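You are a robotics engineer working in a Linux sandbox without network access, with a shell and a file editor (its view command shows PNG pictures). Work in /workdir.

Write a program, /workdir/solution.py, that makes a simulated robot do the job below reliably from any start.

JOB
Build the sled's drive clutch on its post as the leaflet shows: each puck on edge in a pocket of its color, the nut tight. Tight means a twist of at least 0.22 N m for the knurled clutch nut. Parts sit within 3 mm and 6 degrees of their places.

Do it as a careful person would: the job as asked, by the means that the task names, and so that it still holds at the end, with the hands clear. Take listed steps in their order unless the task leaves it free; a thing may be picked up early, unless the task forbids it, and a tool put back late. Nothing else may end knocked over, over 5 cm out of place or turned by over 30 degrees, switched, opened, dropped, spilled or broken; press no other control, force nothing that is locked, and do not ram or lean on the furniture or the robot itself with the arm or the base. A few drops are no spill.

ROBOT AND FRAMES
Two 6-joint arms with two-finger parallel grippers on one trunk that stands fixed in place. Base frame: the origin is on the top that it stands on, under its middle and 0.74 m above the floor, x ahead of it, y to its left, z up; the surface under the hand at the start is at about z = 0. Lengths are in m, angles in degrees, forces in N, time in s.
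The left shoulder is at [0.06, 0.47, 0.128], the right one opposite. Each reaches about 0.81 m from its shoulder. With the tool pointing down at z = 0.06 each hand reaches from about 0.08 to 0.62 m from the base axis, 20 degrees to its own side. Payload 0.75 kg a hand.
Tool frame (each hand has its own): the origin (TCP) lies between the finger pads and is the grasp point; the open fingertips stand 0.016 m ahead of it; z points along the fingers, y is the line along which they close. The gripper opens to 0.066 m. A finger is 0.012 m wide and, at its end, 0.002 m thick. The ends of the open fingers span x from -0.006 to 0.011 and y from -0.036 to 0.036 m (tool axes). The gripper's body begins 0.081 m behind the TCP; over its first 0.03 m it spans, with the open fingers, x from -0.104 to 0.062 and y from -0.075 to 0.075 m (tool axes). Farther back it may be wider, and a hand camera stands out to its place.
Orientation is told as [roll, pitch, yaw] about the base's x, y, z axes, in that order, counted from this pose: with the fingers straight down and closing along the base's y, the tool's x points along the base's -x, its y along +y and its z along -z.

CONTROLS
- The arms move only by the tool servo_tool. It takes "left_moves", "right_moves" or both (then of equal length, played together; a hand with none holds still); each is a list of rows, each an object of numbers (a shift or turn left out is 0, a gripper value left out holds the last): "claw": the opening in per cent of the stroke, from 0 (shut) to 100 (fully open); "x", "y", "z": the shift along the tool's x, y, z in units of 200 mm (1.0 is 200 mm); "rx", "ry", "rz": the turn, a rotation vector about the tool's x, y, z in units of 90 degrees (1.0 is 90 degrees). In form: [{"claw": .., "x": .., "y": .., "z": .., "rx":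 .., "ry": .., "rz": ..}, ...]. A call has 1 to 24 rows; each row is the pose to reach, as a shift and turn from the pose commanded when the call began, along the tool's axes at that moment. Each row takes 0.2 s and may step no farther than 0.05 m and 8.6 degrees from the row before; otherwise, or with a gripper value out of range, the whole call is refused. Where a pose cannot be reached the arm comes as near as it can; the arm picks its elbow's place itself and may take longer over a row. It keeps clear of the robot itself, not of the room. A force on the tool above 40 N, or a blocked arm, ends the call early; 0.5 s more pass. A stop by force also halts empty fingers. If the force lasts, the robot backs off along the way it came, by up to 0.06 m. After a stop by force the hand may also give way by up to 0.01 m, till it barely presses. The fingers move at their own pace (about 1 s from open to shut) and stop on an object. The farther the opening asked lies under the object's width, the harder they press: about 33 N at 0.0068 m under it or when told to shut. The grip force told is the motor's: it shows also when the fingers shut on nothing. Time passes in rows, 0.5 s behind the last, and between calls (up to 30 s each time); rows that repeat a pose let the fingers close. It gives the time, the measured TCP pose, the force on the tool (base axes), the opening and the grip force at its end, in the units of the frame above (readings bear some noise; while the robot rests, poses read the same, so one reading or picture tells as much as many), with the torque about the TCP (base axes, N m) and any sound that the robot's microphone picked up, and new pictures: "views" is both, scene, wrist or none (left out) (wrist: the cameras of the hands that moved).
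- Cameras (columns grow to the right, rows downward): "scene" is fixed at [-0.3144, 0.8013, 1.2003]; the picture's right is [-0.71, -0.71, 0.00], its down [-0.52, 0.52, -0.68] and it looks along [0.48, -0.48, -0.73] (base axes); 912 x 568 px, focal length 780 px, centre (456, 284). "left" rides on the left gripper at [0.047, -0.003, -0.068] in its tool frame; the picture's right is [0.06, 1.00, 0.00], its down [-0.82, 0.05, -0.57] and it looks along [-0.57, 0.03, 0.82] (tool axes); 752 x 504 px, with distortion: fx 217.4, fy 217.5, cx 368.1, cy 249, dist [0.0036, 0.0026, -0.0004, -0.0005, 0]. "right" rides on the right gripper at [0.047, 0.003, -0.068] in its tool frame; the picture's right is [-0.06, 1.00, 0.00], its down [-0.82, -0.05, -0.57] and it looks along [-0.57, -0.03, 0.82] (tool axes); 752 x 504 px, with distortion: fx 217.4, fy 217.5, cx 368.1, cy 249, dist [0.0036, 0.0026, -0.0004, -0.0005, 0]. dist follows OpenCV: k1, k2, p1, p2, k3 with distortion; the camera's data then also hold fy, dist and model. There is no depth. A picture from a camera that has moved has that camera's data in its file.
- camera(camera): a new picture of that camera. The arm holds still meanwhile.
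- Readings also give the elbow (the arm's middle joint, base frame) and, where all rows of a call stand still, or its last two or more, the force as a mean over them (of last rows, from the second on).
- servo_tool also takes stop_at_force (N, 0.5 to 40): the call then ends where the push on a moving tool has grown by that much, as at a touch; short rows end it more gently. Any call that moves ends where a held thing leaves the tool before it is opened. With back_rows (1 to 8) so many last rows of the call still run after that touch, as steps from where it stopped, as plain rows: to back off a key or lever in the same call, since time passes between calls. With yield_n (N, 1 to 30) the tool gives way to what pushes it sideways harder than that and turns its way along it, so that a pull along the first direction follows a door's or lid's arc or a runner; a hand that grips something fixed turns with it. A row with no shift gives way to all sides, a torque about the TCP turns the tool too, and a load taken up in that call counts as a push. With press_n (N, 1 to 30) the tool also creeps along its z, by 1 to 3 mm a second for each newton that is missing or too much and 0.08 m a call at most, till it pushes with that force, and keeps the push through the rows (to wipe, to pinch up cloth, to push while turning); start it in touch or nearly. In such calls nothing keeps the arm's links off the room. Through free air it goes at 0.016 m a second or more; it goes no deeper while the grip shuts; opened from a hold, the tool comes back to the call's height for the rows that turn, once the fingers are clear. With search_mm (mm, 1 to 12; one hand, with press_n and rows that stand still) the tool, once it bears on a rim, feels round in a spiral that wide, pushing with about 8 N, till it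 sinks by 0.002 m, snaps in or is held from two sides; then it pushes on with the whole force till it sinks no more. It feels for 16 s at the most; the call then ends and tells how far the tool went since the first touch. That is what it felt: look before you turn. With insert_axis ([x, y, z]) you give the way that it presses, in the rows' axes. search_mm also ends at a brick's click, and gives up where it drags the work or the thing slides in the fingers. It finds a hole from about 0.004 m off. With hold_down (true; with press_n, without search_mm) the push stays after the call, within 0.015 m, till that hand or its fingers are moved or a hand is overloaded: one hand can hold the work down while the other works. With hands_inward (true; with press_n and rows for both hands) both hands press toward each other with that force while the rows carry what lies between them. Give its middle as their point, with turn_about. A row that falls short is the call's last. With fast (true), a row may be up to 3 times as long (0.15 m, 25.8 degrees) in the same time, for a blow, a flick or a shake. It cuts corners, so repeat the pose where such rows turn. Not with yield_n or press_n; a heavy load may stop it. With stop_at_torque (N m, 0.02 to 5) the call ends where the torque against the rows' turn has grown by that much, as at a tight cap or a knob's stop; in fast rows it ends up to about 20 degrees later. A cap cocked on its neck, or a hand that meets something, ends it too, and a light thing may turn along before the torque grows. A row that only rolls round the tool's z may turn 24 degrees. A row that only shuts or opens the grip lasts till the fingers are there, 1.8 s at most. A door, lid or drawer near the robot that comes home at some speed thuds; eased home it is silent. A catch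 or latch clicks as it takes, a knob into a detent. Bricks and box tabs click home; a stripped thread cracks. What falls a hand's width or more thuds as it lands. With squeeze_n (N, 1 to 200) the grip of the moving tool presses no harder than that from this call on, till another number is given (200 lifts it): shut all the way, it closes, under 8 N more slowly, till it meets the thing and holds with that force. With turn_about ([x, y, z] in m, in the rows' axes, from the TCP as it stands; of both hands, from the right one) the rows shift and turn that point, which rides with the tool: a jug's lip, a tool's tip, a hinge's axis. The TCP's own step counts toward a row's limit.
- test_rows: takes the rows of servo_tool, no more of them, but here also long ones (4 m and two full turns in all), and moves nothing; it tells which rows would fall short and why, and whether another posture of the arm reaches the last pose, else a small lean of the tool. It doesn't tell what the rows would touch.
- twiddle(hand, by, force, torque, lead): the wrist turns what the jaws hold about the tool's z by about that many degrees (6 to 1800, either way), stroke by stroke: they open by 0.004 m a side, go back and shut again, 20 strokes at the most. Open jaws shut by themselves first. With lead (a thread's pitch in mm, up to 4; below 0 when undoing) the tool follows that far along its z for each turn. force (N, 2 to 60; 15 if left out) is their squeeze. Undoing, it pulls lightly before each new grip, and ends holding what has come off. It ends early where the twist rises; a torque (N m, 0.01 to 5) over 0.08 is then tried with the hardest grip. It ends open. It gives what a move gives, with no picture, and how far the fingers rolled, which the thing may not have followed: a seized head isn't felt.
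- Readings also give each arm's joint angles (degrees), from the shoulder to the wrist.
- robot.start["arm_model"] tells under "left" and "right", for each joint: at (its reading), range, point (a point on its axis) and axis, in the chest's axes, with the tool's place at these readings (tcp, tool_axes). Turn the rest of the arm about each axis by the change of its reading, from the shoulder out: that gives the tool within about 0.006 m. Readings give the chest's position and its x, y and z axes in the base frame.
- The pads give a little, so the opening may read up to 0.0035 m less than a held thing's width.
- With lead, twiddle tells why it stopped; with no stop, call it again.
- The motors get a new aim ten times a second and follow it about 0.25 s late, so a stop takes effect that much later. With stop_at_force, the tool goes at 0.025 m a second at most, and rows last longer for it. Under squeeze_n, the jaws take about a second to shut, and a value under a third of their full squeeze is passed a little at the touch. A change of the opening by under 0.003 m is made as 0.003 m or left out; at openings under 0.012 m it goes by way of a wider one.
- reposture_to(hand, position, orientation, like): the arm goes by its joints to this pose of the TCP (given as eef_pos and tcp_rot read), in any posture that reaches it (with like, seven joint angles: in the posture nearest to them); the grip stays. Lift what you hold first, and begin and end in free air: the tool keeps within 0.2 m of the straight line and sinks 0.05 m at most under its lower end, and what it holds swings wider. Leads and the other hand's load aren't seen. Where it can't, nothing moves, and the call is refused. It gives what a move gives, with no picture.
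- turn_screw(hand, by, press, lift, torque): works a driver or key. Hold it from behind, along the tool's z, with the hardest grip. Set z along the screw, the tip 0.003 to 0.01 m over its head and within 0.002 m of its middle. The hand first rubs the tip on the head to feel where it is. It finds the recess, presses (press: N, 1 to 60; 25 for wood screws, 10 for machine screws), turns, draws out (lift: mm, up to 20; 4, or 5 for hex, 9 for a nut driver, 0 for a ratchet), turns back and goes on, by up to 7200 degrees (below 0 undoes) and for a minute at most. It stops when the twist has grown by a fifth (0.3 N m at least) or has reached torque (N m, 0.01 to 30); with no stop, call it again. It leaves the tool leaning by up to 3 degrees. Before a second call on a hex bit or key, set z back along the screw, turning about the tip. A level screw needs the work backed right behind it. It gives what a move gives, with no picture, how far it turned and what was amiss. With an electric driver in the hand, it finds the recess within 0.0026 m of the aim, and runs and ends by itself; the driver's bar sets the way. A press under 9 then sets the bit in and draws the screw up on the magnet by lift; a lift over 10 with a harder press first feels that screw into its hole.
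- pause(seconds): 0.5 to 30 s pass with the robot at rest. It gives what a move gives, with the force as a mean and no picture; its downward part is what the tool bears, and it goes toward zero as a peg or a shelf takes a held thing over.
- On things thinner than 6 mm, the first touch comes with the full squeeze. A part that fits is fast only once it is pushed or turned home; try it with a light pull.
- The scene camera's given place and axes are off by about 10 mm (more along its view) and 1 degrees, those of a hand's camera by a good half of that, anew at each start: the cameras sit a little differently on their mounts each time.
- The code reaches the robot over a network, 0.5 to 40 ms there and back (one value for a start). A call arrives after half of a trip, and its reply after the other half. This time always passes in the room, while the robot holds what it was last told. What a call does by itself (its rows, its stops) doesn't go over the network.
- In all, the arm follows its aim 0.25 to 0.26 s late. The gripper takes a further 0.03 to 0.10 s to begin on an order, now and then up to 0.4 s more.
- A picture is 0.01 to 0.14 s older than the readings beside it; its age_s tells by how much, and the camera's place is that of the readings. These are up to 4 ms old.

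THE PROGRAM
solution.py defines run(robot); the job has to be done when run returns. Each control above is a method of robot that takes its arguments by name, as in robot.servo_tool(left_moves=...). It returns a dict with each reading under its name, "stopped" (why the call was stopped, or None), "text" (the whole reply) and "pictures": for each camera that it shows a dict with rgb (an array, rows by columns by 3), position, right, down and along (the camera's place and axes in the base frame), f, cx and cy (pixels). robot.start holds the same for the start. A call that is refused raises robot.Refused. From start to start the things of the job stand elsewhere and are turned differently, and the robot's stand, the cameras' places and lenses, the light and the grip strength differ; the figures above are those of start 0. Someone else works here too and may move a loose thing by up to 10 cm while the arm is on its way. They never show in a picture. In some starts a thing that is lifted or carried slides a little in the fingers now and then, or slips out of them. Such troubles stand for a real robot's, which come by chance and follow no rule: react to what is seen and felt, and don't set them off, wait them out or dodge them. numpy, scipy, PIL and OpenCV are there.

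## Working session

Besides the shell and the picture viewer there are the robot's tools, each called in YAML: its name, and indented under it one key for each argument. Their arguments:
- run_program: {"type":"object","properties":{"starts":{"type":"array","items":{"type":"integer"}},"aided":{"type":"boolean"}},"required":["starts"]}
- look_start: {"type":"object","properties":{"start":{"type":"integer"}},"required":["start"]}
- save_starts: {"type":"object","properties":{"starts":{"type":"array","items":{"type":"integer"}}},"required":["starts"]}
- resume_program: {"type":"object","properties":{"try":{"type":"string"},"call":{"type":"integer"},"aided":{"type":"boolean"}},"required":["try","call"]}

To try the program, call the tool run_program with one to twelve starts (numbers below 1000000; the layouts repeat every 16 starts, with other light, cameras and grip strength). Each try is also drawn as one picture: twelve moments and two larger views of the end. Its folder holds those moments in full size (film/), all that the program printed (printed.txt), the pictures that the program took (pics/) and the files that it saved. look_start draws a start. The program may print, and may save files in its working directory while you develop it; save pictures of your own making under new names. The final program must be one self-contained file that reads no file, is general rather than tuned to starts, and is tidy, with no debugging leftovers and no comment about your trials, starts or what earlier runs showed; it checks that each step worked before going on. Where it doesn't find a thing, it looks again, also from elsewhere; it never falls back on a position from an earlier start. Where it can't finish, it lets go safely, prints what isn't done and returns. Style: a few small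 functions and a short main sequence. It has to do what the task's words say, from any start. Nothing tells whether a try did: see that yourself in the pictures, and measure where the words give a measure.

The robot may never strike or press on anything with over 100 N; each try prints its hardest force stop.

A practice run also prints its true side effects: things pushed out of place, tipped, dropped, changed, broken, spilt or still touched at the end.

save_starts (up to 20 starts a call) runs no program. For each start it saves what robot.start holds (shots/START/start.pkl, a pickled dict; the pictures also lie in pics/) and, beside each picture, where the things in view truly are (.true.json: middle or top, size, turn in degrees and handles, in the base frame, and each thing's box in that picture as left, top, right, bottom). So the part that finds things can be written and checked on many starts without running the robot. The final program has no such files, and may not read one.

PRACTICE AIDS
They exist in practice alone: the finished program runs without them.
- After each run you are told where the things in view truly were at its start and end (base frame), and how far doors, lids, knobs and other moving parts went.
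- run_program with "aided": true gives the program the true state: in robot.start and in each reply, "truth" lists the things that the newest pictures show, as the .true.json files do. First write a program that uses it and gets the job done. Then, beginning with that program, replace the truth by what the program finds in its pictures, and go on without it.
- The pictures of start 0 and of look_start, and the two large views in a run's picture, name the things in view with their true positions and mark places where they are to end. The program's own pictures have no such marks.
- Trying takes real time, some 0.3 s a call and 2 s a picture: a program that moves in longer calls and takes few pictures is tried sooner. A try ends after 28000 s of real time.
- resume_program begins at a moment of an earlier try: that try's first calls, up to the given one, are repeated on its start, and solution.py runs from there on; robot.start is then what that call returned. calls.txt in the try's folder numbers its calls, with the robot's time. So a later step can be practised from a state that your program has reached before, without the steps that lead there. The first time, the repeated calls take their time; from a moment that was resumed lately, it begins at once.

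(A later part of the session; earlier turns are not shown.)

run_program:
  starts: [10]
  aided: true

```text
start 10: the program ran to its end; ended at 90 s after 94 calls; force stops 0; side effects: none; picture: runs/004_start10/film.png
truly, at the start (base frame, m): bronze bushing middle [0.198, 0.333, 0.011], turned -23.0 degrees; white thrust washer middle [0.465, 0.045, 0.016], turned -90.0 degrees; sliding sheave middle [0.305, 0.494, 0.026], turned -166.0 degrees; black spring seat middle [0.465, -0.03, 0.016], turned -90.0 degrees; black spring seat middle [0.465, -0.105, 0.016], turned -90.0 degrees; yellow clutch spring middle [0.267, 0.343, 0.012], turned -87.0 degrees; red clutch puck middle [0.255, 0.045, 0.019], turned -180.0 degrees; blue clutch puck middle [0.255, -0.051, 0.019], turned -180.0 degrees; red clutch puck middle [0.255, -0.003, 0.019], turned -180.0 degrees; blue clutch puck middle [0.255, -0.147, 0.019], turned -180.0 degrees; red clutch puck middle [0.255, -0.099, 0.019], turned -180.0 degrees; blue clutch puck middle [0.255, -0.195, 0.019], turned -180.0 degrees; stepped steel collar middle [0.164, 0.236, 0.009], turned -19.0 degrees; clutch cover middle [0.535, 0.545, 0.008], turned -180.0 degrees; steel clutch washer middle [0.465, -0.175, 0.016], turned -90.0 degrees; knurled clutch nut middle [0.439, 0.327, 0.008], turned 165.0 degrees
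truly, at the end (base frame, m): bronze bushing middle [0.198, 0.333, 0.011], turned -23.0 degrees; white thrust washer middle [0.465, 0.045, 0.016], turned -90.0 degrees; sliding sheave middle [0.305, 0.494, 0.026], turned -166.0 degrees; black spring seat middle [0.465, -0.03, 0.016], turned -90.0 degrees; black spring seat middle [0.465, -0.105, 0.016], turned -90.0 degrees; yellow clutch spring middle [0.267, 0.343, 0.012], turned -87.0 degrees; red clutch puck middle [0.255, 0.045, 0.019], turned -180.0 degrees; blue clutch puck middle [0.255, -0.051, 0.019], turned -180.0 degrees; red clutch puck middle [0.255, -0.003, 0.019], turned -180.0 degrees; blue clutch puck middle [0.255, -0.147, 0.019], turned -180.0 degrees; red clutch puck middle [0.255, -0.099, 0.019], turned -180.0 degrees; blue clutch puck middle [0.255, -0.195, 0.019], turned -180.0 degrees; stepped steel collar middle [0.164, 0.236, 0.009], turned -19.0 degrees; clutch cover middle [0.535, 0.545, 0.008], turned -180.0 degrees; steel clutch washer middle [0.465, -0.175, 0.016], turned -90.0 degrees; knurled clutch nut middle [0.439, 0.327, 0.008], turned 165.0 degrees
5372 0.5448 0.1448] [0.3, 1.8, 0.0] F [9.2, 1.7, 1.3] None
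left t 56.0 to [0.439 0.327 0.146] got [0.439  0.3245 0.1487] [0.8, -0.3, 0.0] F [7.3, -2.9, 0.8] None
left t 56.9 to [0.439 0.327 0.116] got [0.4381 0.3255 0.1256] [-0.2, -1.6, 0.0] F [2.1, -1.1, 1.5] None
left t 57.8 to [0.439 0.327 0.116] got [0.4392 0.327  0.1153] [-0.1, -0.2, 0.0] F [-0.9, 0.6, 1.4] None
left t 59.0 to [0.439 0.327 0.056] got [0.4391 0.3287 0.0584] [-0.2, -0.3, 0.0] F [0.8, -0.8, 2.1] None
left t 59.9 to [0.439 0.327 0.056] got [0.4385 0.3284 0.0545] [0.0, 0.1, -0.1] F [-1.3, 0.5, 1.2] None
left t 61.2 to [0.439 0.327 0.156] got [0.4372 0.3273 0.1388] [0.8, 2.3, 0.0] F [-1.5, 0.3, -3.4] None
left t 62.7 to [0.4  0.2  0.22] got [0.3987 0.2016 0.2346] [-0.5, -1.6, 0.0] F [-6.3, 5.2, -4.8] None
left t 64.4 to [0.42 0.05 0.2 ] got [0.4215 0.0668 0.2035] [-0.2, -0.8, 0.0] F [1.5, -1.7, 1.5] None
left t 66.3 to [0.46  0.045 0.07 ] got [0.4578 0.0468 0.0626] [0.2, -13.8, -44.6] F [3.7, -3.7, 1.3] None
left t 67.2 to [0.46  0.045 0.07 ] got [0.4582 0.0453 0.0608] [0.1, -14.4, -45.3] F [6.5, -7.0, -0.1] None
left t 68.4 to [ 0.46 -0.02  0.07] got [ 0.4609 -0.0161  0.0859] [-0.3, -25.9, -44.8] F [-6.6, 7.7, -1.1] None
left t 69.3 to [ 0.46 -0.02  0.07] got [ 0.4617 -0.0199  0.07  ] [-0.1, -25.0, -44.9] F [-5.9, 7.8, -0.5] None
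left t 71.5 to [0.3 0.  0.2] got [ 0.3005 -0.001   0.1807] [1.6, 0.1, -0.4] F [-1.8, 3.2, -4.2] None
left t 72.8 to [0.255 0.    0.1  ] got [ 0.2547 -0.0037  0.1024] [0.2, 0.0, 0.2] F [3.9, -9.6, 1.0] None
left t 73.7 to [0.255 0.    0.1  ] got [ 0.2532 -0.0008  0.1002] [0.2, 0.0, 0.2] F [3.0, -9.4, 0.5] None
left t 76.8 to [0.255 0.    0.06 ] got [ 0.2554 -0.0022  0.0779] [1.0, -2.2, -90.0] F [1.9, -2.6, 2.3] None
left t 77.7 to [0.255 0.    0.06 ] got [ 0.2541 -0.0004  0.0625] [0.2, -0.4, -90.3] F [0.2, 0.5, 1.0] None
left t 80.6 to [0.3  0.   0.25] got [2.976e-01 1.000e-04 2.245e-01] [0.2, 0.5, -10.0] F [-3.3, 3.9, -1.8] None
left t 83.7 to [0.3  0.4  0.25] got [0.3036 0.3989 0.2499] [-0.2, 0.5, 0.3] F [3.9, -1.3, 1.6] None
right t 86.2 to [ 0.44  -0.175  0.2  ] got [ 0.4384 -0.1766  0.1983] [-0.6, 0.3, -0.1] F [-5.9, -5.7, -3.4] None
right t 87.7 to [ 0.465 -0.175  0.06 ] got [ 0.4699 -0.1726  0.0639] [-0.1, -0.4, 30.0] F [0.9, 0.3, 1.9] None
right t 88.6 to [ 0.465 -0.175  0.06 ] got [ 0.4651 -0.1764  0.0535] [-0.2, 0.4, 30.0] F [4.0, 1.5, 1.7] None
right t 90.2 to [ 0.44  -0.175  0.2  ] got [ 0.4369 -0.1745  0.1838] [-1.1, 1.5, 0.0] F [0.2, -1.4, -3.5] None
```

```bash
cd /workdir; cat > dev/mont.py <<'E'
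import cv2,numpy as np
def mont(ims,cols,name,labels=None,scale=1):
    out=[]
    for i,im in enumerate(ims):
        im=np.ascontiguousarray(im[...,::-1])
        if scale!=1: im=cv2.resize(im,None,fx=scale,fy=scale,interpolation=cv2.INTER_CUBIC if scale>1 else cv2.INTER_AREA)
        if labels is not None:
            cv2.putText(im,str(labels[i]),(3,14),0,0.5,(0,0,0),3);cv2.putText(im,str(labels[i]),(3,14),0,0.5,(0,255,0),1)
        out.append(im)
    h=max(o.shape[0] for o in out);w=max(o.shape[1] for o in out)
    out=[np.pad(o,((0,h-o.shape[0]),(0,w-o.shape[1]),(0,0))) for o in out]
    while len(out)%cols: out.append(np.zeros_like(out[0]))
    cv2.imwrite(name,np.vstack([np.hstack(out[i:i+cols]) for i in range(0,len(out),cols)]))
E
python3 -c "
import pickle,sys
sys.path.insert(0,'dev');from mont import *
log=pickle.load(open('runs/004_start10/log.pkl','rb'))
ims=[list(r['pictures'].values())[0]['rgb'][:400,130:630] for t,a,r in log]
lab=['%d %s'%(i,l[0]) for i,l in enumerate(log)]
mont(ims[:12],4,'v/a.png',lab[:12]);mont(ims[12:],4,'v/b.png',lab[12:])
"
```

```text
(no output)
```

View /workdir/v/a.png

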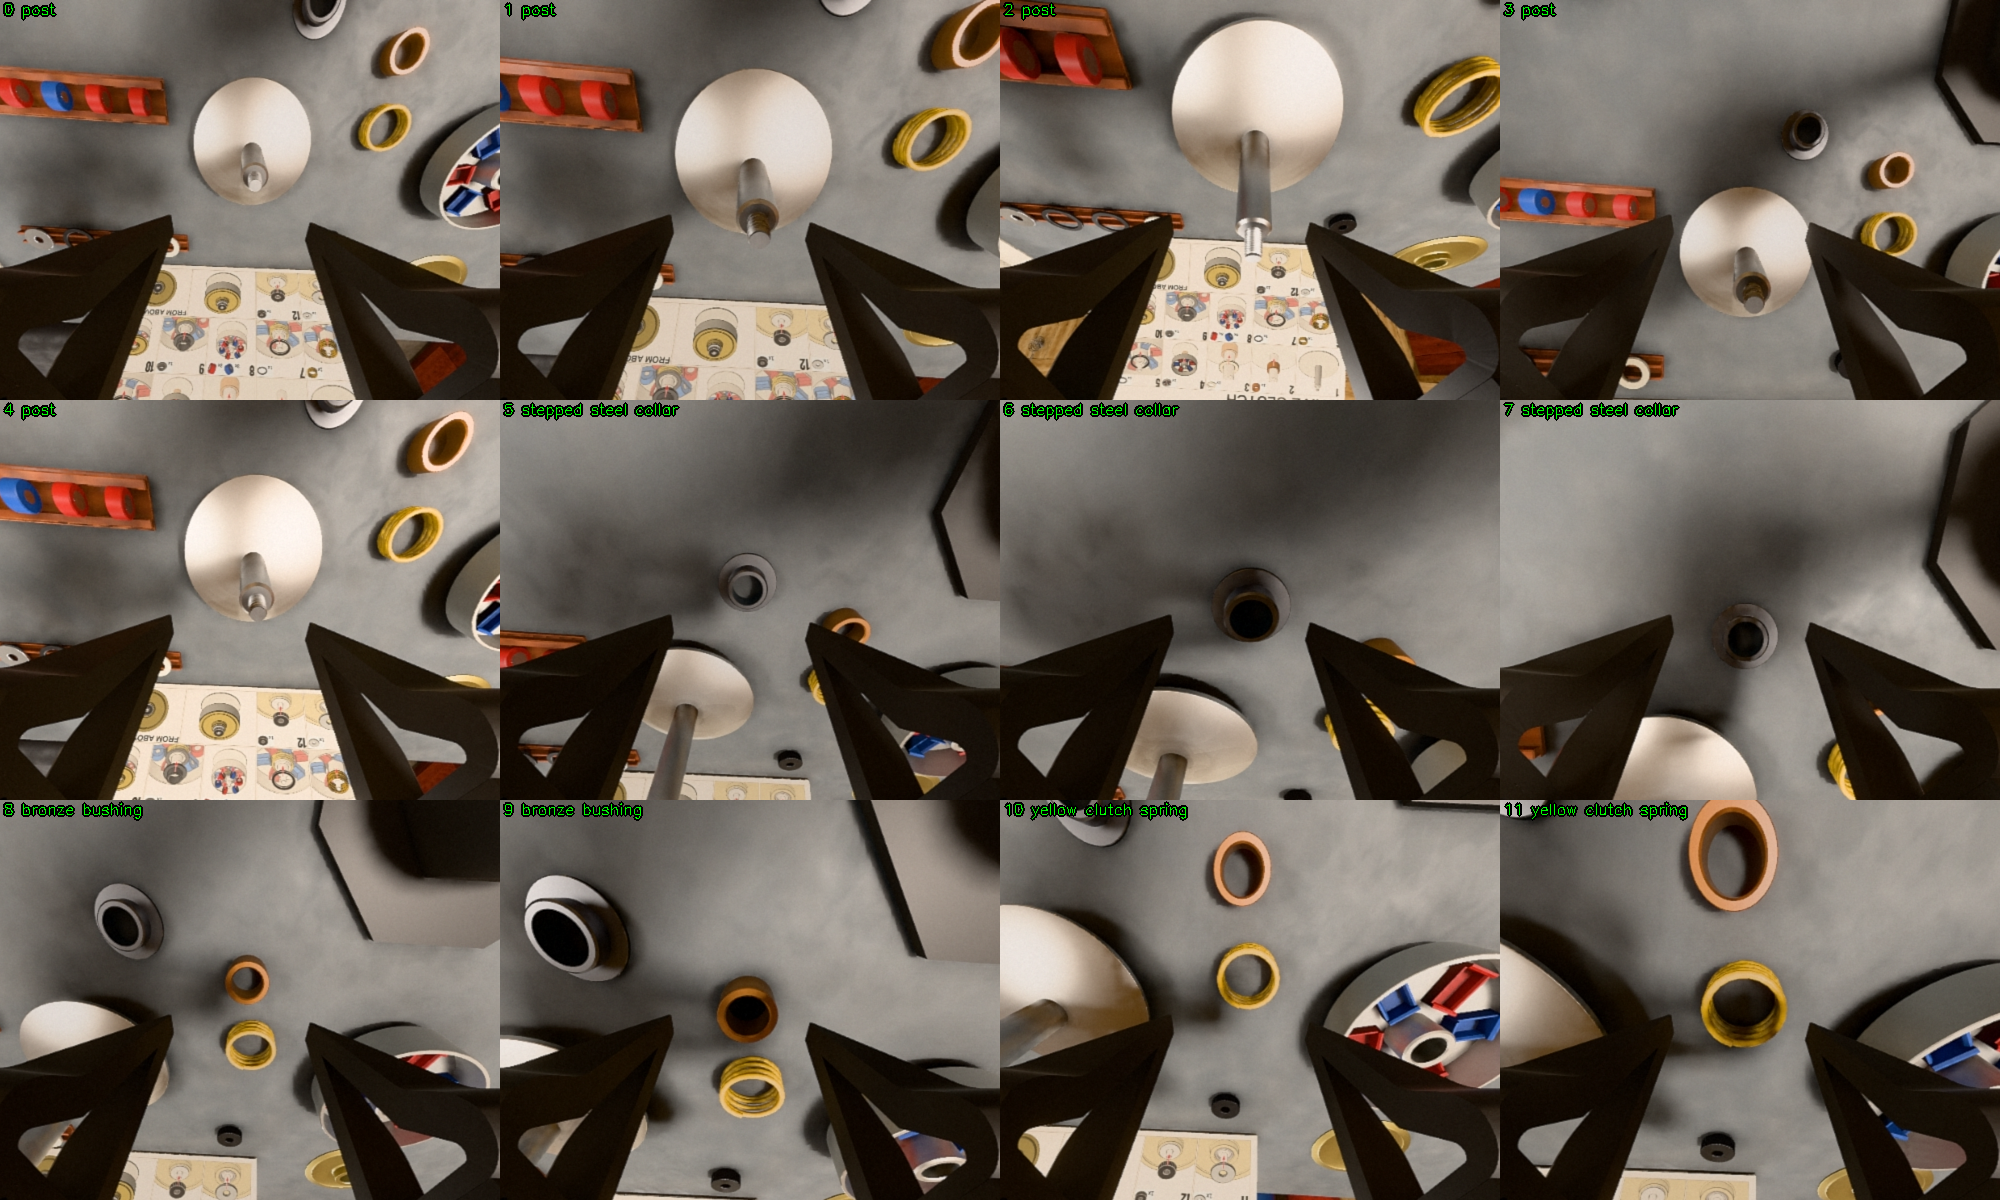

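View /workdir/v/b.png

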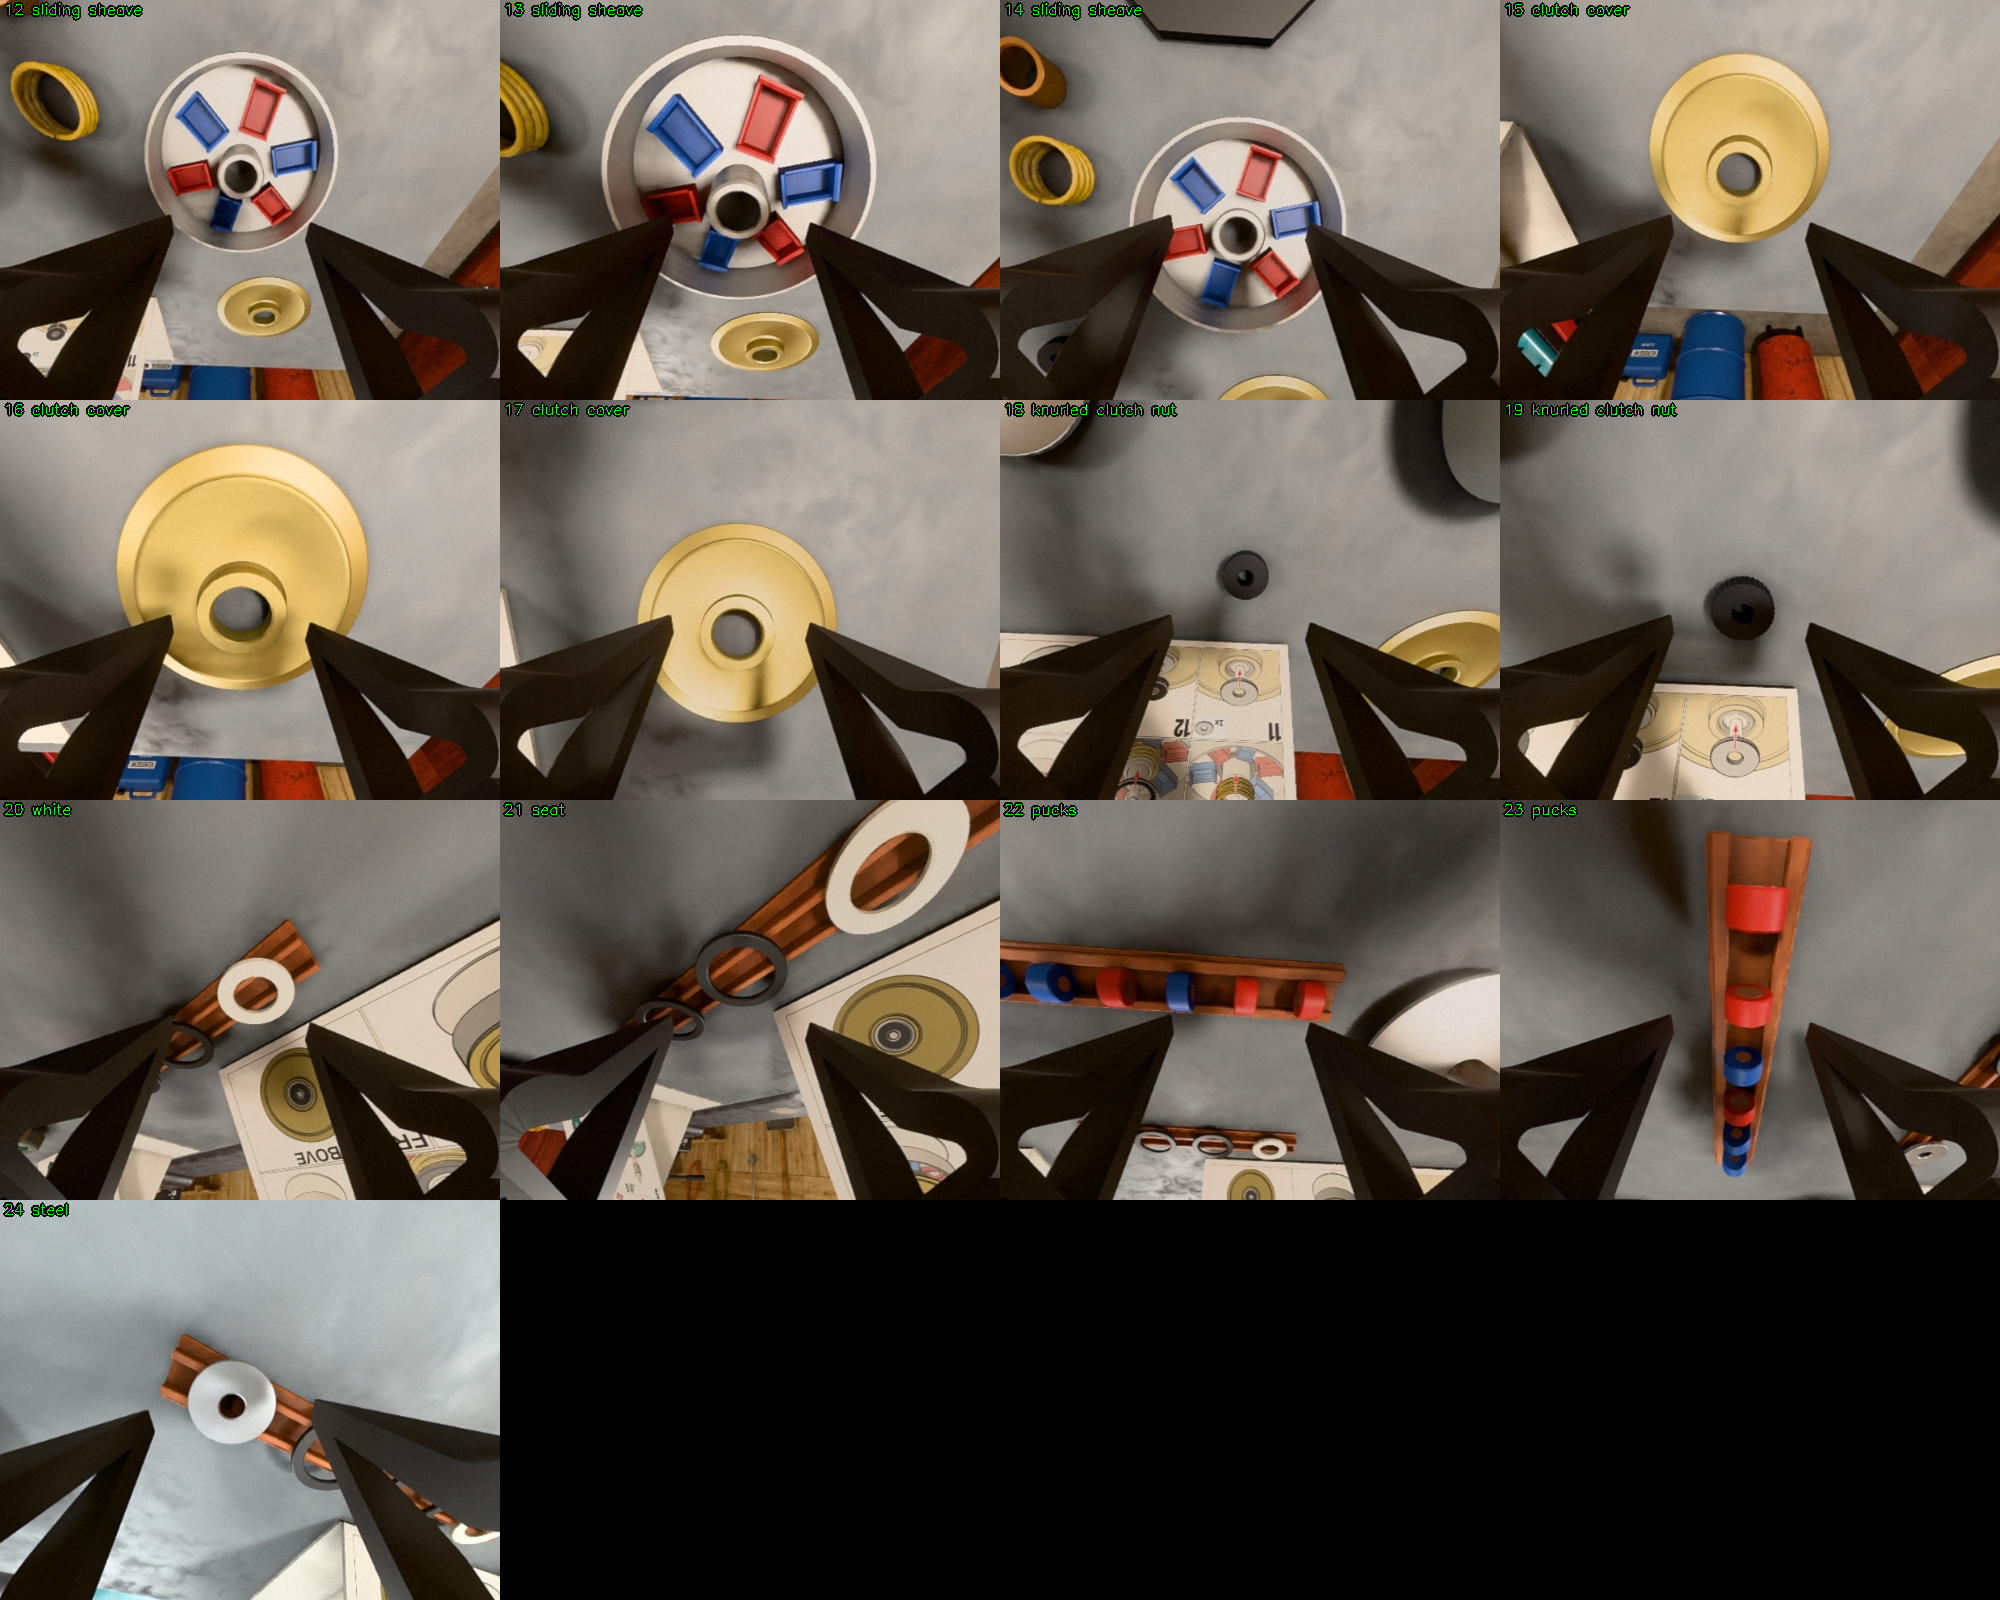

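```bash
cd /workdir; cat > dev/vis0.py <<'E'
import numpy as np,cv2
from scipy.optimize import least_squares
from scipy.spatial.transform import Rotation as Rot
from scipy.ndimage import map_coordinates
class View:
    def __init__(s,pic):
        s.rgb=pic['rgb'];s.p=np.array(pic['position'],float)
        s.R=Rot.from_matrix(np.array([pic['right'],pic['down'],pic['along']]).T).as_matrix()
        s.f=np.array([pic['f'],pic.get('fy',pic['f'])]);s.c=np.array([pic['cx'],pic['cy']]);s.k=np.array(pic.get('dist',np.zeros(5)))
        s.img=cv2.GaussianBlur(s.rgb.astype(np.float32),(0,0),0.7)
    def proj(s,P):
        q=(np.asarray(P)-s.p)@s.R; x=q[...,0]/q[...,2];y=q[...,1]/q[...,2];r=x*x+y*y;k=s.k
        g=1+k[0]*r+k[1]*r*r+k[4]*r**3
        return np.stack([x*g+2*k[2]*x*y+k[3]*(r+2*x*x),y*g+k[2]*(r+2*y*y)+2*k[3]*x*y],-1)*s.f+s.c
    def ray(s,uv):
        K=np.array([[s.f[0],0,s.c[0]],[0,s.f[1],s.c[1]],[0,0,1]])
        n=cv2.undistortPoints(np.array(uv,float).reshape(-1,1,2),K,s.k)[:,0]
        return np.c_[n,np.ones(len(n))]@s.R.T
    def hit(s,uv,z):
        d=s.ray(uv);return s.p+d*((z-s.p[2])/d[:,2])[:,None]
    def samp(s,uv):
        return cv2.remap(s.img,uv[...,0].astype(np.float32),uv[...,1].astype(np.float32),cv2.INTER_CUBIC,borderMode=cv2.BORDER_REPLICATE)
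def circ(pose,r,h,a):
    return pose[:3]+np.c_[r*np.cos(a),r*np.sin(a),np.full(len(a),h)]@Rot.from_rotvec([pose[3],pose[4],0]).as_matrix().T
def edges(v,pose,r,h,a,w):
    uv=v.proj(circ(pose,r,h,a));t=v.proj(circ(pose,r,h,a+1e-3))-uv
    n=np.c_[t[:,1],-t[:,0]];n/=np.linalg.norm(n,axis=1)[:,None]
    o=np.arange(-w-.5,w+.51,.25)
    pr=v.samp(uv[:,None]+o[None,:,None]*n[:,None])
    g=np.linalg.norm(pr[:,4:]-pr[:,:-4],axis=2);o=o[2:-2]
    k=g.argmax(1);ok=(k>0)&(k<len(o)-1)&(g.max(1)>4)
    return (uv+n*o[k][:,None])[ok],n[ok],a[ok]
def draw(v,items,sc=3,box=None):
    im=cv2.resize(v.rgb,None,fx=sc,fy=sc,interpolation=cv2.INTER_CUBIC)
    for uv in items:
        for p in (uv+.5)*sc-.5: cv2.circle(im,(int(round(p[0])),int(round(p[1]))),1,(0,255,0),-1)
    if box is not None: im=im[box[1]*sc:box[3]*sc,box[0]*sc:box[2]*sc]
    return im
E
python3 -c "
import pickle,sys
sys.path.insert(0,'dev');from mont import *
log=pickle.load(open('runs/004_start10/log.pkl','rb'))
ims=[list(r['pictures'].values())[0]['rgb'] for t,a,r in log]
def z(i,x,y,w,h,s):
    im=cv2.resize(ims[i][y:y+h,x:x+w],None,fx=s,fy=s,interpolation=cv2.INTER_CUBIC)
    for u in range((x+19)//20*20,x+w,20): cv2.putText(im,str(u),(int((u-x+.5)*s)-12,10),0,.35,(0,255,0));cv2.line(im,(int((u-x+.5)*s),12),(int((u-x+.5)*s),20),(0,255,0))
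    for u in range((y+19)//20*20,y+h,20): cv2.putText(im,str(u),(0,int((u-y+.5)*s)+3),0,.35,(0,255,0));cv2.line(im,(22,int((u-y+.5)*s)),(30,int((u-y+.5)*s)),(0,255,0))
    return im
cv2.imwrite('v/a.png',np.hstack([z(2,290,10,190,280,3),z(13,220,25,290,280,3),z(1,340,140,100,140,6)])[...,::-1])
"
```

```text
(no output)
```

View /workdir/v/a.png

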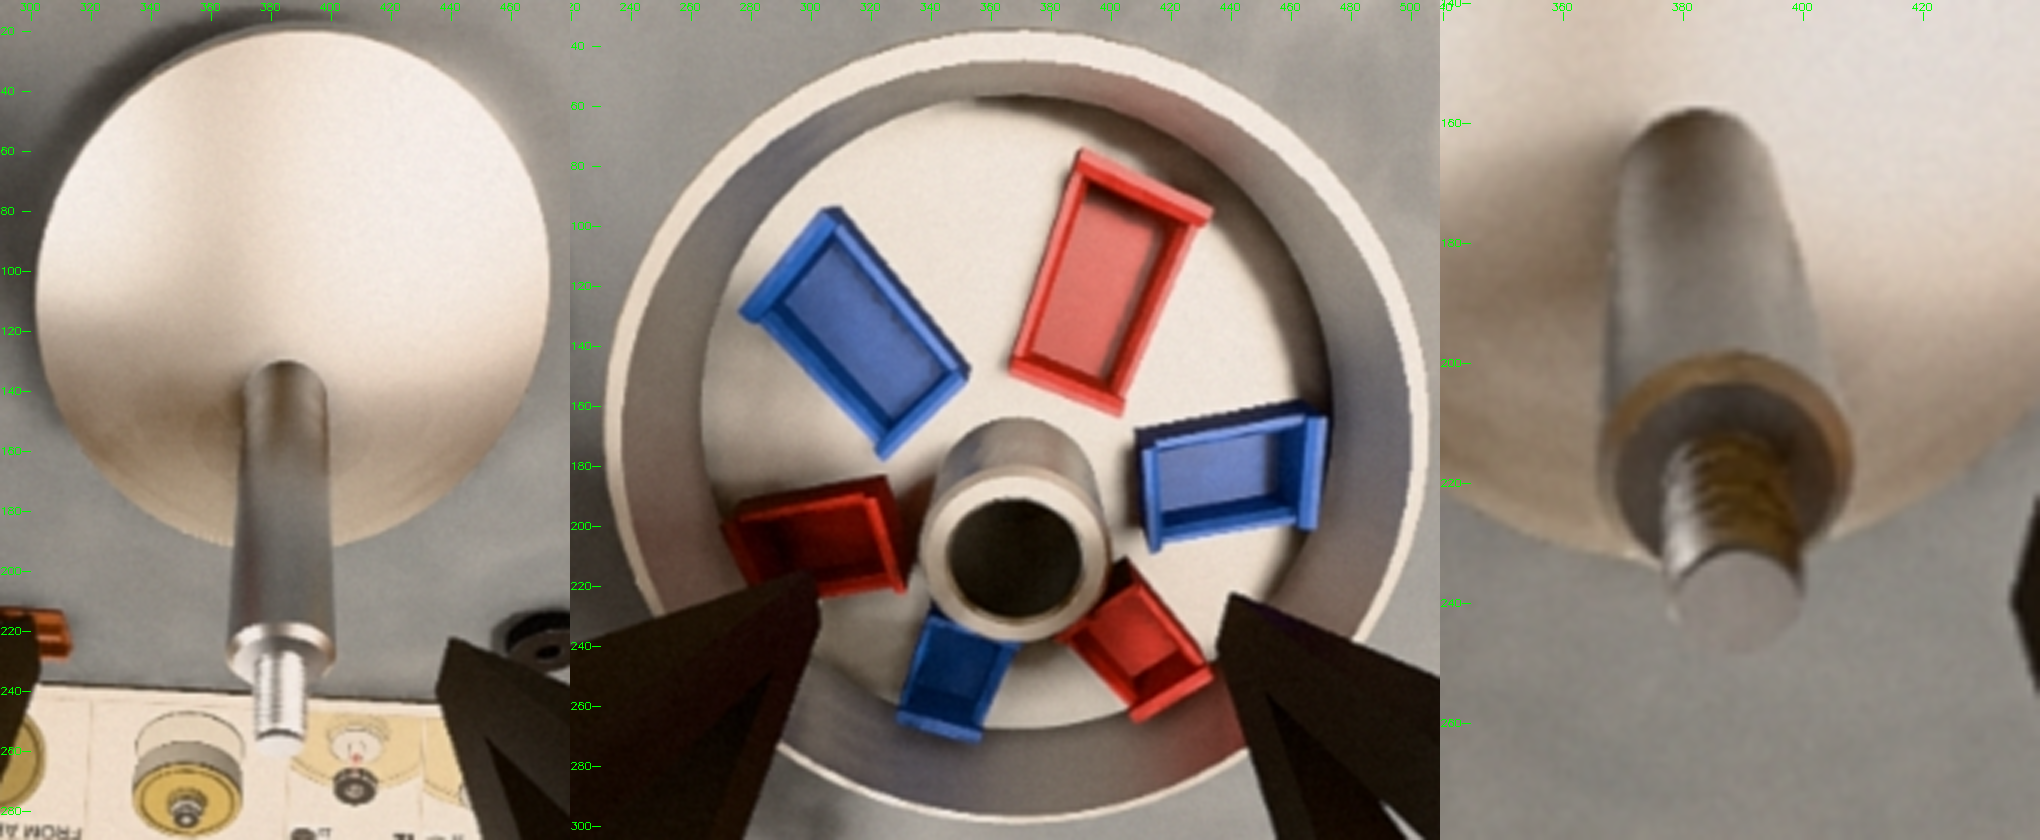

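```bash
cd /workdir; cat > dev/dims.py <<'E'
import pickle,sys
sys.path.insert(0,'dev');from mont import *;from vis0 import *
np.set_printoptions(precision=2,suppress=True,linewidth=160)
log=pickle.load(open('runs/004_start10/log.pkl','rb'))
V=[View(list(r['pictures'].values())[0]) for t,a,r in log]
A=np.linspace(0,2*np.pi,120,endpoint=False)
def coarse(v,c,rs,span=0.02):
    gx=cv2.Sobel(v.img,-1,1,0)/8;gy=cv2.Sobel(v.img,-1,0,1)/8
    best=(-1,0)
    g=np.arange(-span,span,0.001)
    for dz in np.arange(-.012,.0121,.002):
        off=np.stack(np.meshgrid(g,g,[dz]),-1).reshape(-1,1,3);S=0
        for r,h in rs:
            P=circ(np.r_[c,0,0],r,h,A[::2]);uv=v.proj(P+off).astype(np.float32);t=v.proj(circ(np.r_[c,0,0],r,h,A[::2]+1e-3))-v.proj(P);t/=np.linalg.norm(t,axis=1)[:,None]
            d=cv2.remap(gx,uv[...,0],uv[...,1],1)*t[:,1,None]-cv2.remap(gy,uv[...,0],uv[...,1],1)*t[:,0,None]
            S=S+np.minimum(np.linalg.norm(d,axis=2),12).mean(1)
        if S.max()>best[0]: best=(S.max(),off[S.argmax(),0])
    return np.r_[c+best[1],0,0]
def multi(idx,poses,rings,free,ws=(3,2,1.5,1.2,1.2),tilt=True):
    rings=np.array(rings,float)/1000;free=np.array(free,bool);poses=np.array(poses)
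    for w in ws:
        E=[[edges(V[i],p,r,h,A,w) for r,h in rings] for i,p in zip(idx,poses)]
        def un(x):
            R=rings.copy();R[free]=x[poses.size:];return x[:poses.size].reshape(-1,5),R
        def res(x):
            P,R=un(x)
            return np.concatenate([((V[i].proj(circ(p,r,h,a))-uv)*n).sum(1) for i,p,e in zip(idx,P,E) for (r,h),(uv,n,a) in zip(R,e)]+[P[:,3:].ravel()*(1 if tilt else 30)])
        s=least_squares(res,np.r_[poses.ravel(),rings[free]],loss='cauchy',f_scale=.3,x_scale=1e-3)
        poses,rings=un(s.x)
    print('rings',rings*1000,'med',np.median(abs(s.fun)))
    for i,p in zip(idx,poses): print(i,p[:3]*1000,np.degrees(p[3:]))
    return poses,rings
def show(idx,poses,rings,sc=3,pad=8):
    o=[]
    for i,p in zip(idx,poses):
        U=[V[i].proj(circ(p,r,h,A[::2])) for r,h in rings];u=np.vstack(U)
        o.append(draw(V[i],U,sc,[max(0,int(u[:,0].min()-pad)),max(0,int(u[:,1].min()-pad)),int(u[:,0].max()+pad),int(u[:,1].max()+pad)]))
    return o
if __name__=='__main__':
    idx=[12,13,14]
    P=[coarse(V[i],np.array([.305,.494,0]),[(.075,.052),(.071,.052)]) for i in idx]
    P,R=multi(idx,P,[(75,52),(71,52)],[(0,0),(1,0)])
    v=V[13];p=P[1]
    from scipy.optimize import fsolve
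    def rh(v,p,pts):
        def f(x):
            c=v.proj(circ(p,x[0],x[1],np.linspace(0,6.283,2000)))
            return [np.linalg.norm(c-q,axis=1).min()*np.sign(cv2.pointPolygonTest(c.astype(np.float32),tuple(map(float,q)),False)) for q in np.array(pts)]
        best=min(((np.abs(f((r,h))).sum(),r,h) for r in np.arange(.004,.08,.002) for h in np.arange(0,.15,.005)))
        s=least_squares(f,best[1:],diff_step=1e-2);print(pts[0],s.x*1000,np.abs(s.fun).max());return s.x*1000
    r1=rh(v,p,[(368,190.5),(368,231),(345.5,211),(390.5,211)])
    r2=rh(v,p,[(368,182.5),(368,238),(336.5,210),(399.5,210)])
    r3=rh(v,p,[(368,56),(368,267.5),(263.5,163),(474,163)])
    P,R=multi(idx,P,[(75,52),(71,52),r1,r2,r3],[(0,0),(1,0),(1,1),(1,1),(1,1)])
    ims=show(idx,P,R,2)
    idx=[15,16,17]
    P=[coarse(V[i],np.array([.535,.545,0]),[(.075,.002)]) for i in idx]
    P,R=multi(idx,P,[(75,2)],[(0,0)])
    v=V[16];p=P[1]
    r1=rh(v,p,[(371,186),(371,243),(340,215),(402,215)])
    r2=rh(v,p,[(371,173),(371,254),(326,215),(416,215)])
    r3=rh(v,p,[(371,77),(264,167),(481,167)])
    P,R=multi(idx,P,[(75,2),r1,r2,r3],[(0,0),(1,1),(1,1),(1,1)])
    ims+=show(idx,P,R,2)
    mont(ims,3,'v/a.png')
E
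python3 dev/dims.py
```

```text
rings [[75.   52.  ]
 [72.24 52.  ]] med 0.15260451241131462
12 [309.   496.11 -10.29] [0.13 2.16]
13 [311.7  495.13 -10.03] [-0.02  2.06]
14 [307.12 496.17 -10.54] [0.03 2.07]
(368, 190.5) [13.32 49.39] 0.3919106835708575
(368, 182.5) [18.34 50.27] 0.7040738506486557
(368, 56) [71.72 18.08] 0.4085895180819308
rings [[75.   52.  ]
 [72.22 52.  ]
 [13.28 49.3 ]
 [17.85 50.97]
 [71.77 18.05]] med 0.19023573529245436
12 [308.99 496.25 -10.19] [0.5  2.21]
13 [311.72 495.16 -10.05] [0.25 2.03]
14 [307.09 496.37 -10.58] [0.73 2.09]
rings [[75.  2.]] med 0.16939142024349793
15 [540.92 545.68 -10.23] [-0.08  2.35]
16 [543.12 545.55 -10.35] [-0.2   2.02]
17 [538.74 546.07 -10.37] [0.13 2.62]
(371, 186) [ 72. 140.] 0.0
(371, 173) [ 72. 140.] 0.0
(371, 77) [ 72. 140.] 0.0
rings [[ 75.     2.  ]
 [ 72.58 139.69]
 [ 72.58 139.69]
 [ 72.58 139.69]] med 0.182236203099626
15 [540.95 545.79 -10.32] [-0.44  2.34]
16 [543.17 545.58 -10.14] [-0.09  2.19]
17 [538.93 545.95 -10.3 ] [0.36 2.96]Traceback (most recent call last):
  File "/workdir/dev/dims.py", line 64, in <module>
    ims+=show(idx,P,R,2)
         ~~~~^^^^^^^^^^^
  File "/workdir/dev/dims.py", line 37, in show
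    o.append(draw(V[i],U,sc,[max(0,int(u[:,0].min()-pad)),max(0,int(u[:,1].min()-pad)),int(u[:,0].max()+pad),int(u[:,1].max()+pad)]))
             ~~~~^^^^^^^^^^^^^^^^^^^^^^^^^^^^^^^^^^^^^^^^^^^^^^^^^^^^^^^^^^^^^^^^^^^^^^^^^^^^^^^^^^^^^^^^^^^^^^^^^^^^^^^^^^^^^^^^^^^
  File "/workdir/dev/vis0.py", line 36, in draw
    for p in (uv+.5)*sc-.5: cv2.circle(im,(int(round(p[0])),int(round(p[1]))),1,(0,255,0),-1)
                            ~~~~~~~~~~^^^^^^^^^^^^^^^^^^^^^^^^^^^^^^^^^^^^^^^^^^^^^^^^^^^^^^^
cv2.error: OpenCV(4.12.0) :-1: error: (-5:Bad argument) in function 'circle'
> Overload resolution failed:
>  - Can't parse 'center'. Sequence item with index 0 has a wrong type
>  - Can't parse 'center'. Sequence item with index 0 has a wrong type
```

View /workdir/v/a.png

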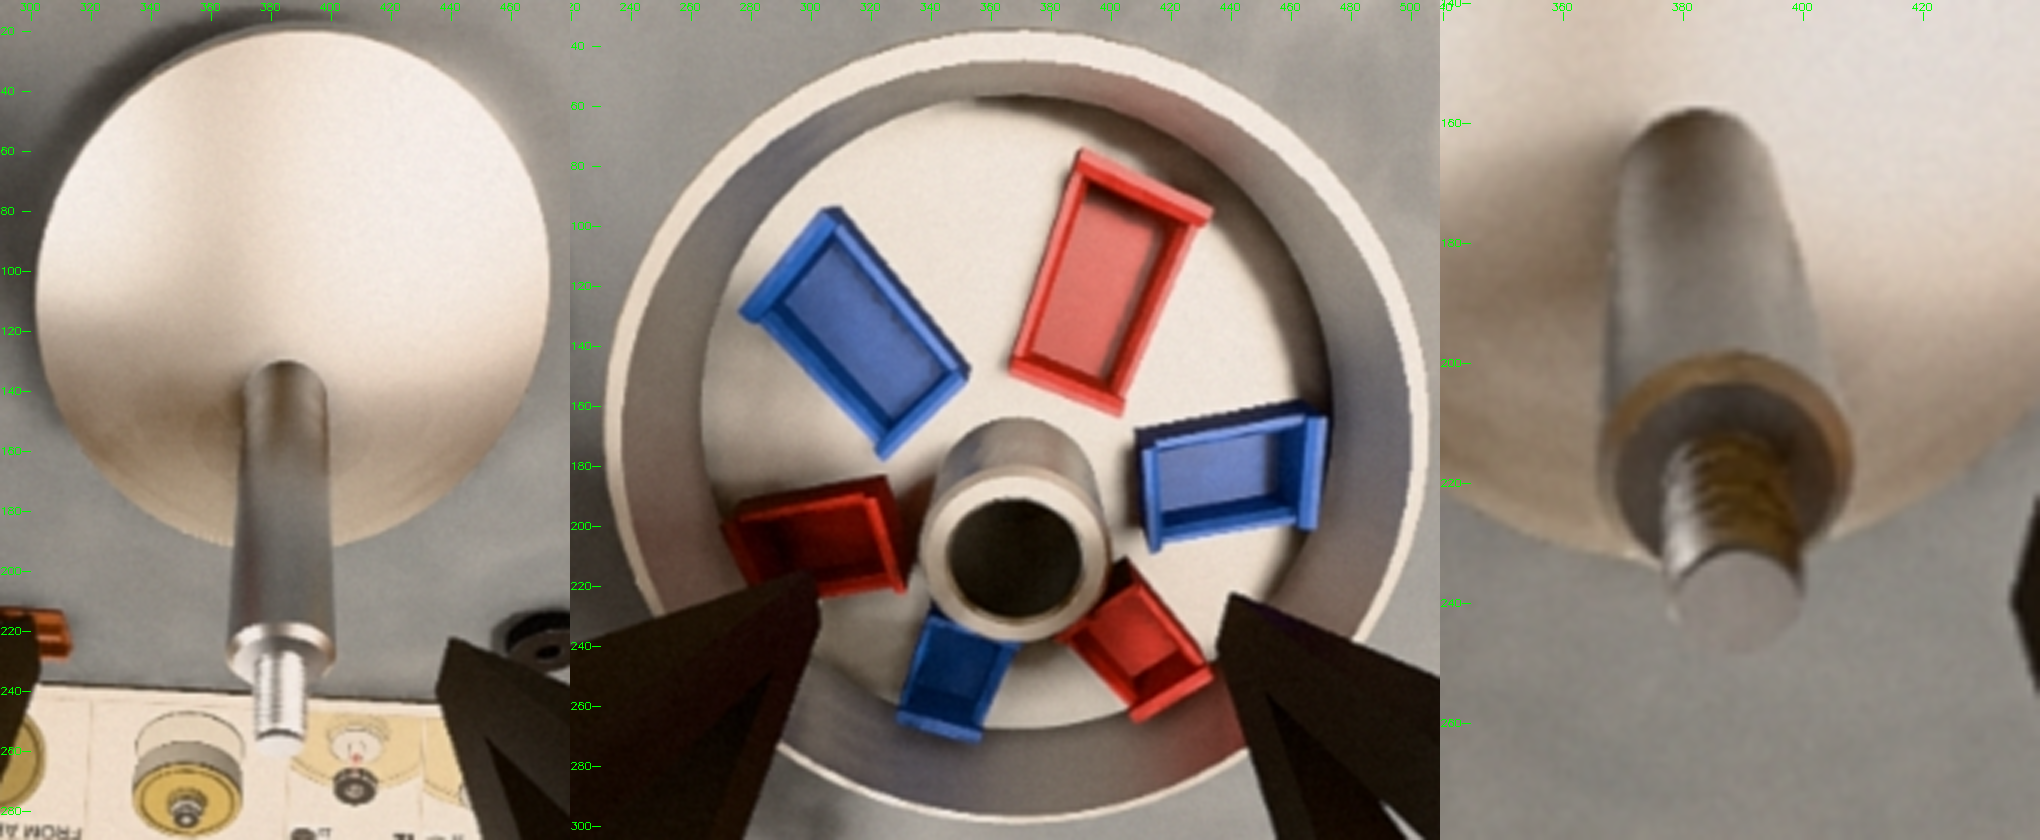

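```bash
cd /workdir; cat > dev/dims2.py <<'E'
import sys
sys.path.insert(0,'dev');from dims import *
def rh(v,p,pts,hs):
    def f(x):
        c=v.proj(circ(p,x[0],x[1],np.linspace(0,6.283,1000)))
        return [cv2.pointPolygonTest(c.astype(np.float32),tuple(map(float,q)),True) for q in np.array(pts)]
    best=min(((np.abs(f((r,h))).sum(),r,h) for r in np.arange(.004,.08,.002) for h in hs))
    s=least_squares(f,best[1:],diff_step=1e-2);print(pts[0],s.x*1000,np.abs(s.fun).max());return s.x*1000
idx=[15,16,17]
P=[coarse(V[i],np.array([.535,.545,0]),[(.075,.002)]) for i in idx]
P,R=multi(idx,P,[(75,2)],[(0,0)])
v=V[16];p=P[1];hs=np.arange(.002,.02,.003)
r1=rh(v,p,[(371,186),(371,243),(340,215),(402,215)],hs)
r2=rh(v,p,[(371,173),(371,254),(326,215),(416,215)],hs)
r3=rh(v,p,[(371,77),(264,167),(481,167)],hs)
P,R=multi(idx,P,[(75,2),r1,r2,r3],[(0,0),(1,1),(1,1),(1,1)])
ims=show(idx[1:2],P[1:2],R,2)
idx=[0,1,2,3,4]
P=[coarse(V[i],np.array([.305,.175,-.008]),[(.075,.02)]) for i in idx]
P,R=multi(idx,P,[(75,20)],[(0,0)])
P,R=multi(idx,P,[(75,20)],[(0,0)])
v=V[2];p=P[2];hs=np.arange(.02,.15,.003)
r1=rh(v,p,[(383,252.5),(383,261.5),(375,257),(391,257)],hs)
r2=rh(v,p,[(383,217),(366,228),(401.5,228)],hs)
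r3=rh(v,p,[(385,129.5),(371.3,142),(398.7,142)],hs)
v=V[1];p=P[1]
r4=rh(v,p,[(388.5,231),(388.5,248),(377.5,239),(399.5,239)],hs)
r5=rh(v,p,[(388,198),(365.5,217),(408.5,217)],hs)
r6=rh(v,p,[(388,203),(368.5,218),(406,218)],hs)
r7=rh(v,p,[(383,157),(369.5,170),(396,170)],hs)
ims+=show(idx[1:4],P[1:4],np.array([(75,20),r1,r2,r3])/1000,2)
for name,idx,c,rings,free in [
 ('bush',[8,9,10,11],(.198,.333),[(18,22),(13.2,22)],[(0,0),(1,0)]),
 ('spring',[10,11,9],(.267,.343),[(25.5,22),(20,22)],[(0,0),(1,0)]),
 ('collar',[5,6,7,8,9],(.164,.236),[(26,4),(17,18.5),(13.2,18.5)],[(0,1),(1,0),(1,0)]),
 ('nut',[18,19],(.439,.327),[(19,16),(6,16)],[(0,0),(1,0)]),
 ('white',[20,21],(.465,.045),[(22,18),(13.2,18)],[(0,0),(1,0)]),
 ('seat',[21],(.465,-.03),[(27,18),(19.5,18)],[(0,0),(1,0)]),
 ('steel',[24],(.465,-.175),[(22,18),(7,18)],[(0,0),(1,0)])]:
    print(name)
    P=[coarse(V[i],np.r_[c,-.005],np.array(rings)/1000) for i in idx]
    P,R=multi(idx,P,rings,free,tilt=False)
    ims+=show(idx[-2:],P[-2:],R,4 if name not in('white','collar') else 3)
mont([i[:430,:430] for i in ims],4,'v/a.png')
E
python3 dev/dims2.py
```

```text
rings [[75.  2.]] med 0.16939142024349793
15 [540.92 545.68 -10.23] [-0.08  2.35]
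16 [543.12 545.55 -10.35] [-0.2   2.02]
17 [538.74 546.07 -10.37] [0.13 2.62]
(371, 186) [18.3  14.76] 1.0589362945406628
(371, 173) [25.91 16.67] 0.8554179898656192
(371, 77) [64.24  7.27] 0.520749388709871
rings [[75.    2.  ]
 [18.11 13.6 ]
 [25.84 15.05]
 [64.45  3.33]] med 0.2505138756263427
15 [540.86 545.28 -10.62] [0.72 1.95]
16 [543.11 545.32 -10.18] [0.31 1.98]
17 [538.15 545.77 -10.71] [0.79 1.65]
rings [[75. 20.]] med 0.18154558498556
0 [309.59 191.79  -7.28] [1.04 1.74]
1 [310.64 189.62  -7.22] [1.34 1.42]
2 [318.46 189.47  -2.02] [1.07 0.03]
3 [304.77 189.48  -9.57] [1.51 0.42]
4 [310.38 190.61  -7.42] [0.89 1.32]
rings [[75. 20.]] med 0.1784344510168591
0 [309.63 191.75  -7.4 ] [0.95 1.5 ]
1 [310.6  189.59  -7.25] [1.16 1.57]
2 [318.45 189.46  -2.  ] [0.98 0.03]
3 [304.76 189.48  -9.48] [1.72 0.4 ]
4 [310.39 190.6   -7.47] [0.95 1.28]
(383, 252.5) [  5.23 148.61] 0.7326293601815389
(383, 217) [ 12.11 126.05] 0.16464310437528334
(385, 129.5) [12.31 32.01] 0.5232855506028522
(388.5, 231) [  5.52 145.59] 0.7517215878002089
(388, 198) [ 12.92 122.54] 0.08248863453274992
(388, 203) [ 11.14 125.32] 0.06791956697773542
(383, 157) [12.59 29.86] 0.5276115370511438
bush
rings [[18.  22. ]
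 [14.2 22. ]] med 0.2005207548238183
8 [209.11 340.72 -11.6 ] [0.32 2.37]
9 [208.77 339.24  -9.5 ] [1.63 2.93]
10 [207.21 340.55 -11.39] [ 3.4  -1.78]
11 [207.88 338.84 -10.36] [2.31 0.02]
spring
rings [[25.5  22.  ]
 [21.54 22.  ]] med 0.23148947221442087
10 [274.09 349.13 -10.57] [0.11 5.14]
11 [276.14 347.31 -10.59] [-0.81  3.64]
9 [279.53 348.62 -11.03] [0.5  1.94]
collar
rings [[26.    3.27]
 [15.86 18.5 ]
 [12.92 18.5 ]] med 0.1957416837487368
5 [179.14 245.94 -12.53] [ 1.5  -1.58]
6 [176.34 243.39  -6.97] [1.35 1.58]
7 [170.78 243.33 -12.27] [ 0.49 -0.12]
8 [175.59 243.12 -13.93] [0.09 0.32]
9 [175.54 241.95 -11.98] [0.67 0.56]
nut
rings [[19.   16.  ]
 [ 6.67 16.  ]] med 0.21273759580843643
18 [445.74 331.75 -12.51] [-1.26  5.56]
19 [447.63 330.9  -11.91] [1.35 3.07]
white
rings [[22.   18.  ]
 [12.72 18.  ]] med 0.1880779803851932
20 [474.33  42.98  -8.55] [0.67 0.12]
21 [475.38  42.05  -5.6 ] [ 1.51 -0.3 ]
seat
rings [[27.   18.  ]
 [19.84 18.  ]] med 0.1976180004348535
21 [476.6 -33.6  -8.9] [0.64 0.66]
steel
rings [[22.   18.  ]
 [ 6.57 18.  ]] med 0.2235739199310931
24 [ 465.6  -179.72    1.88] [-0.1  -1.45]
```

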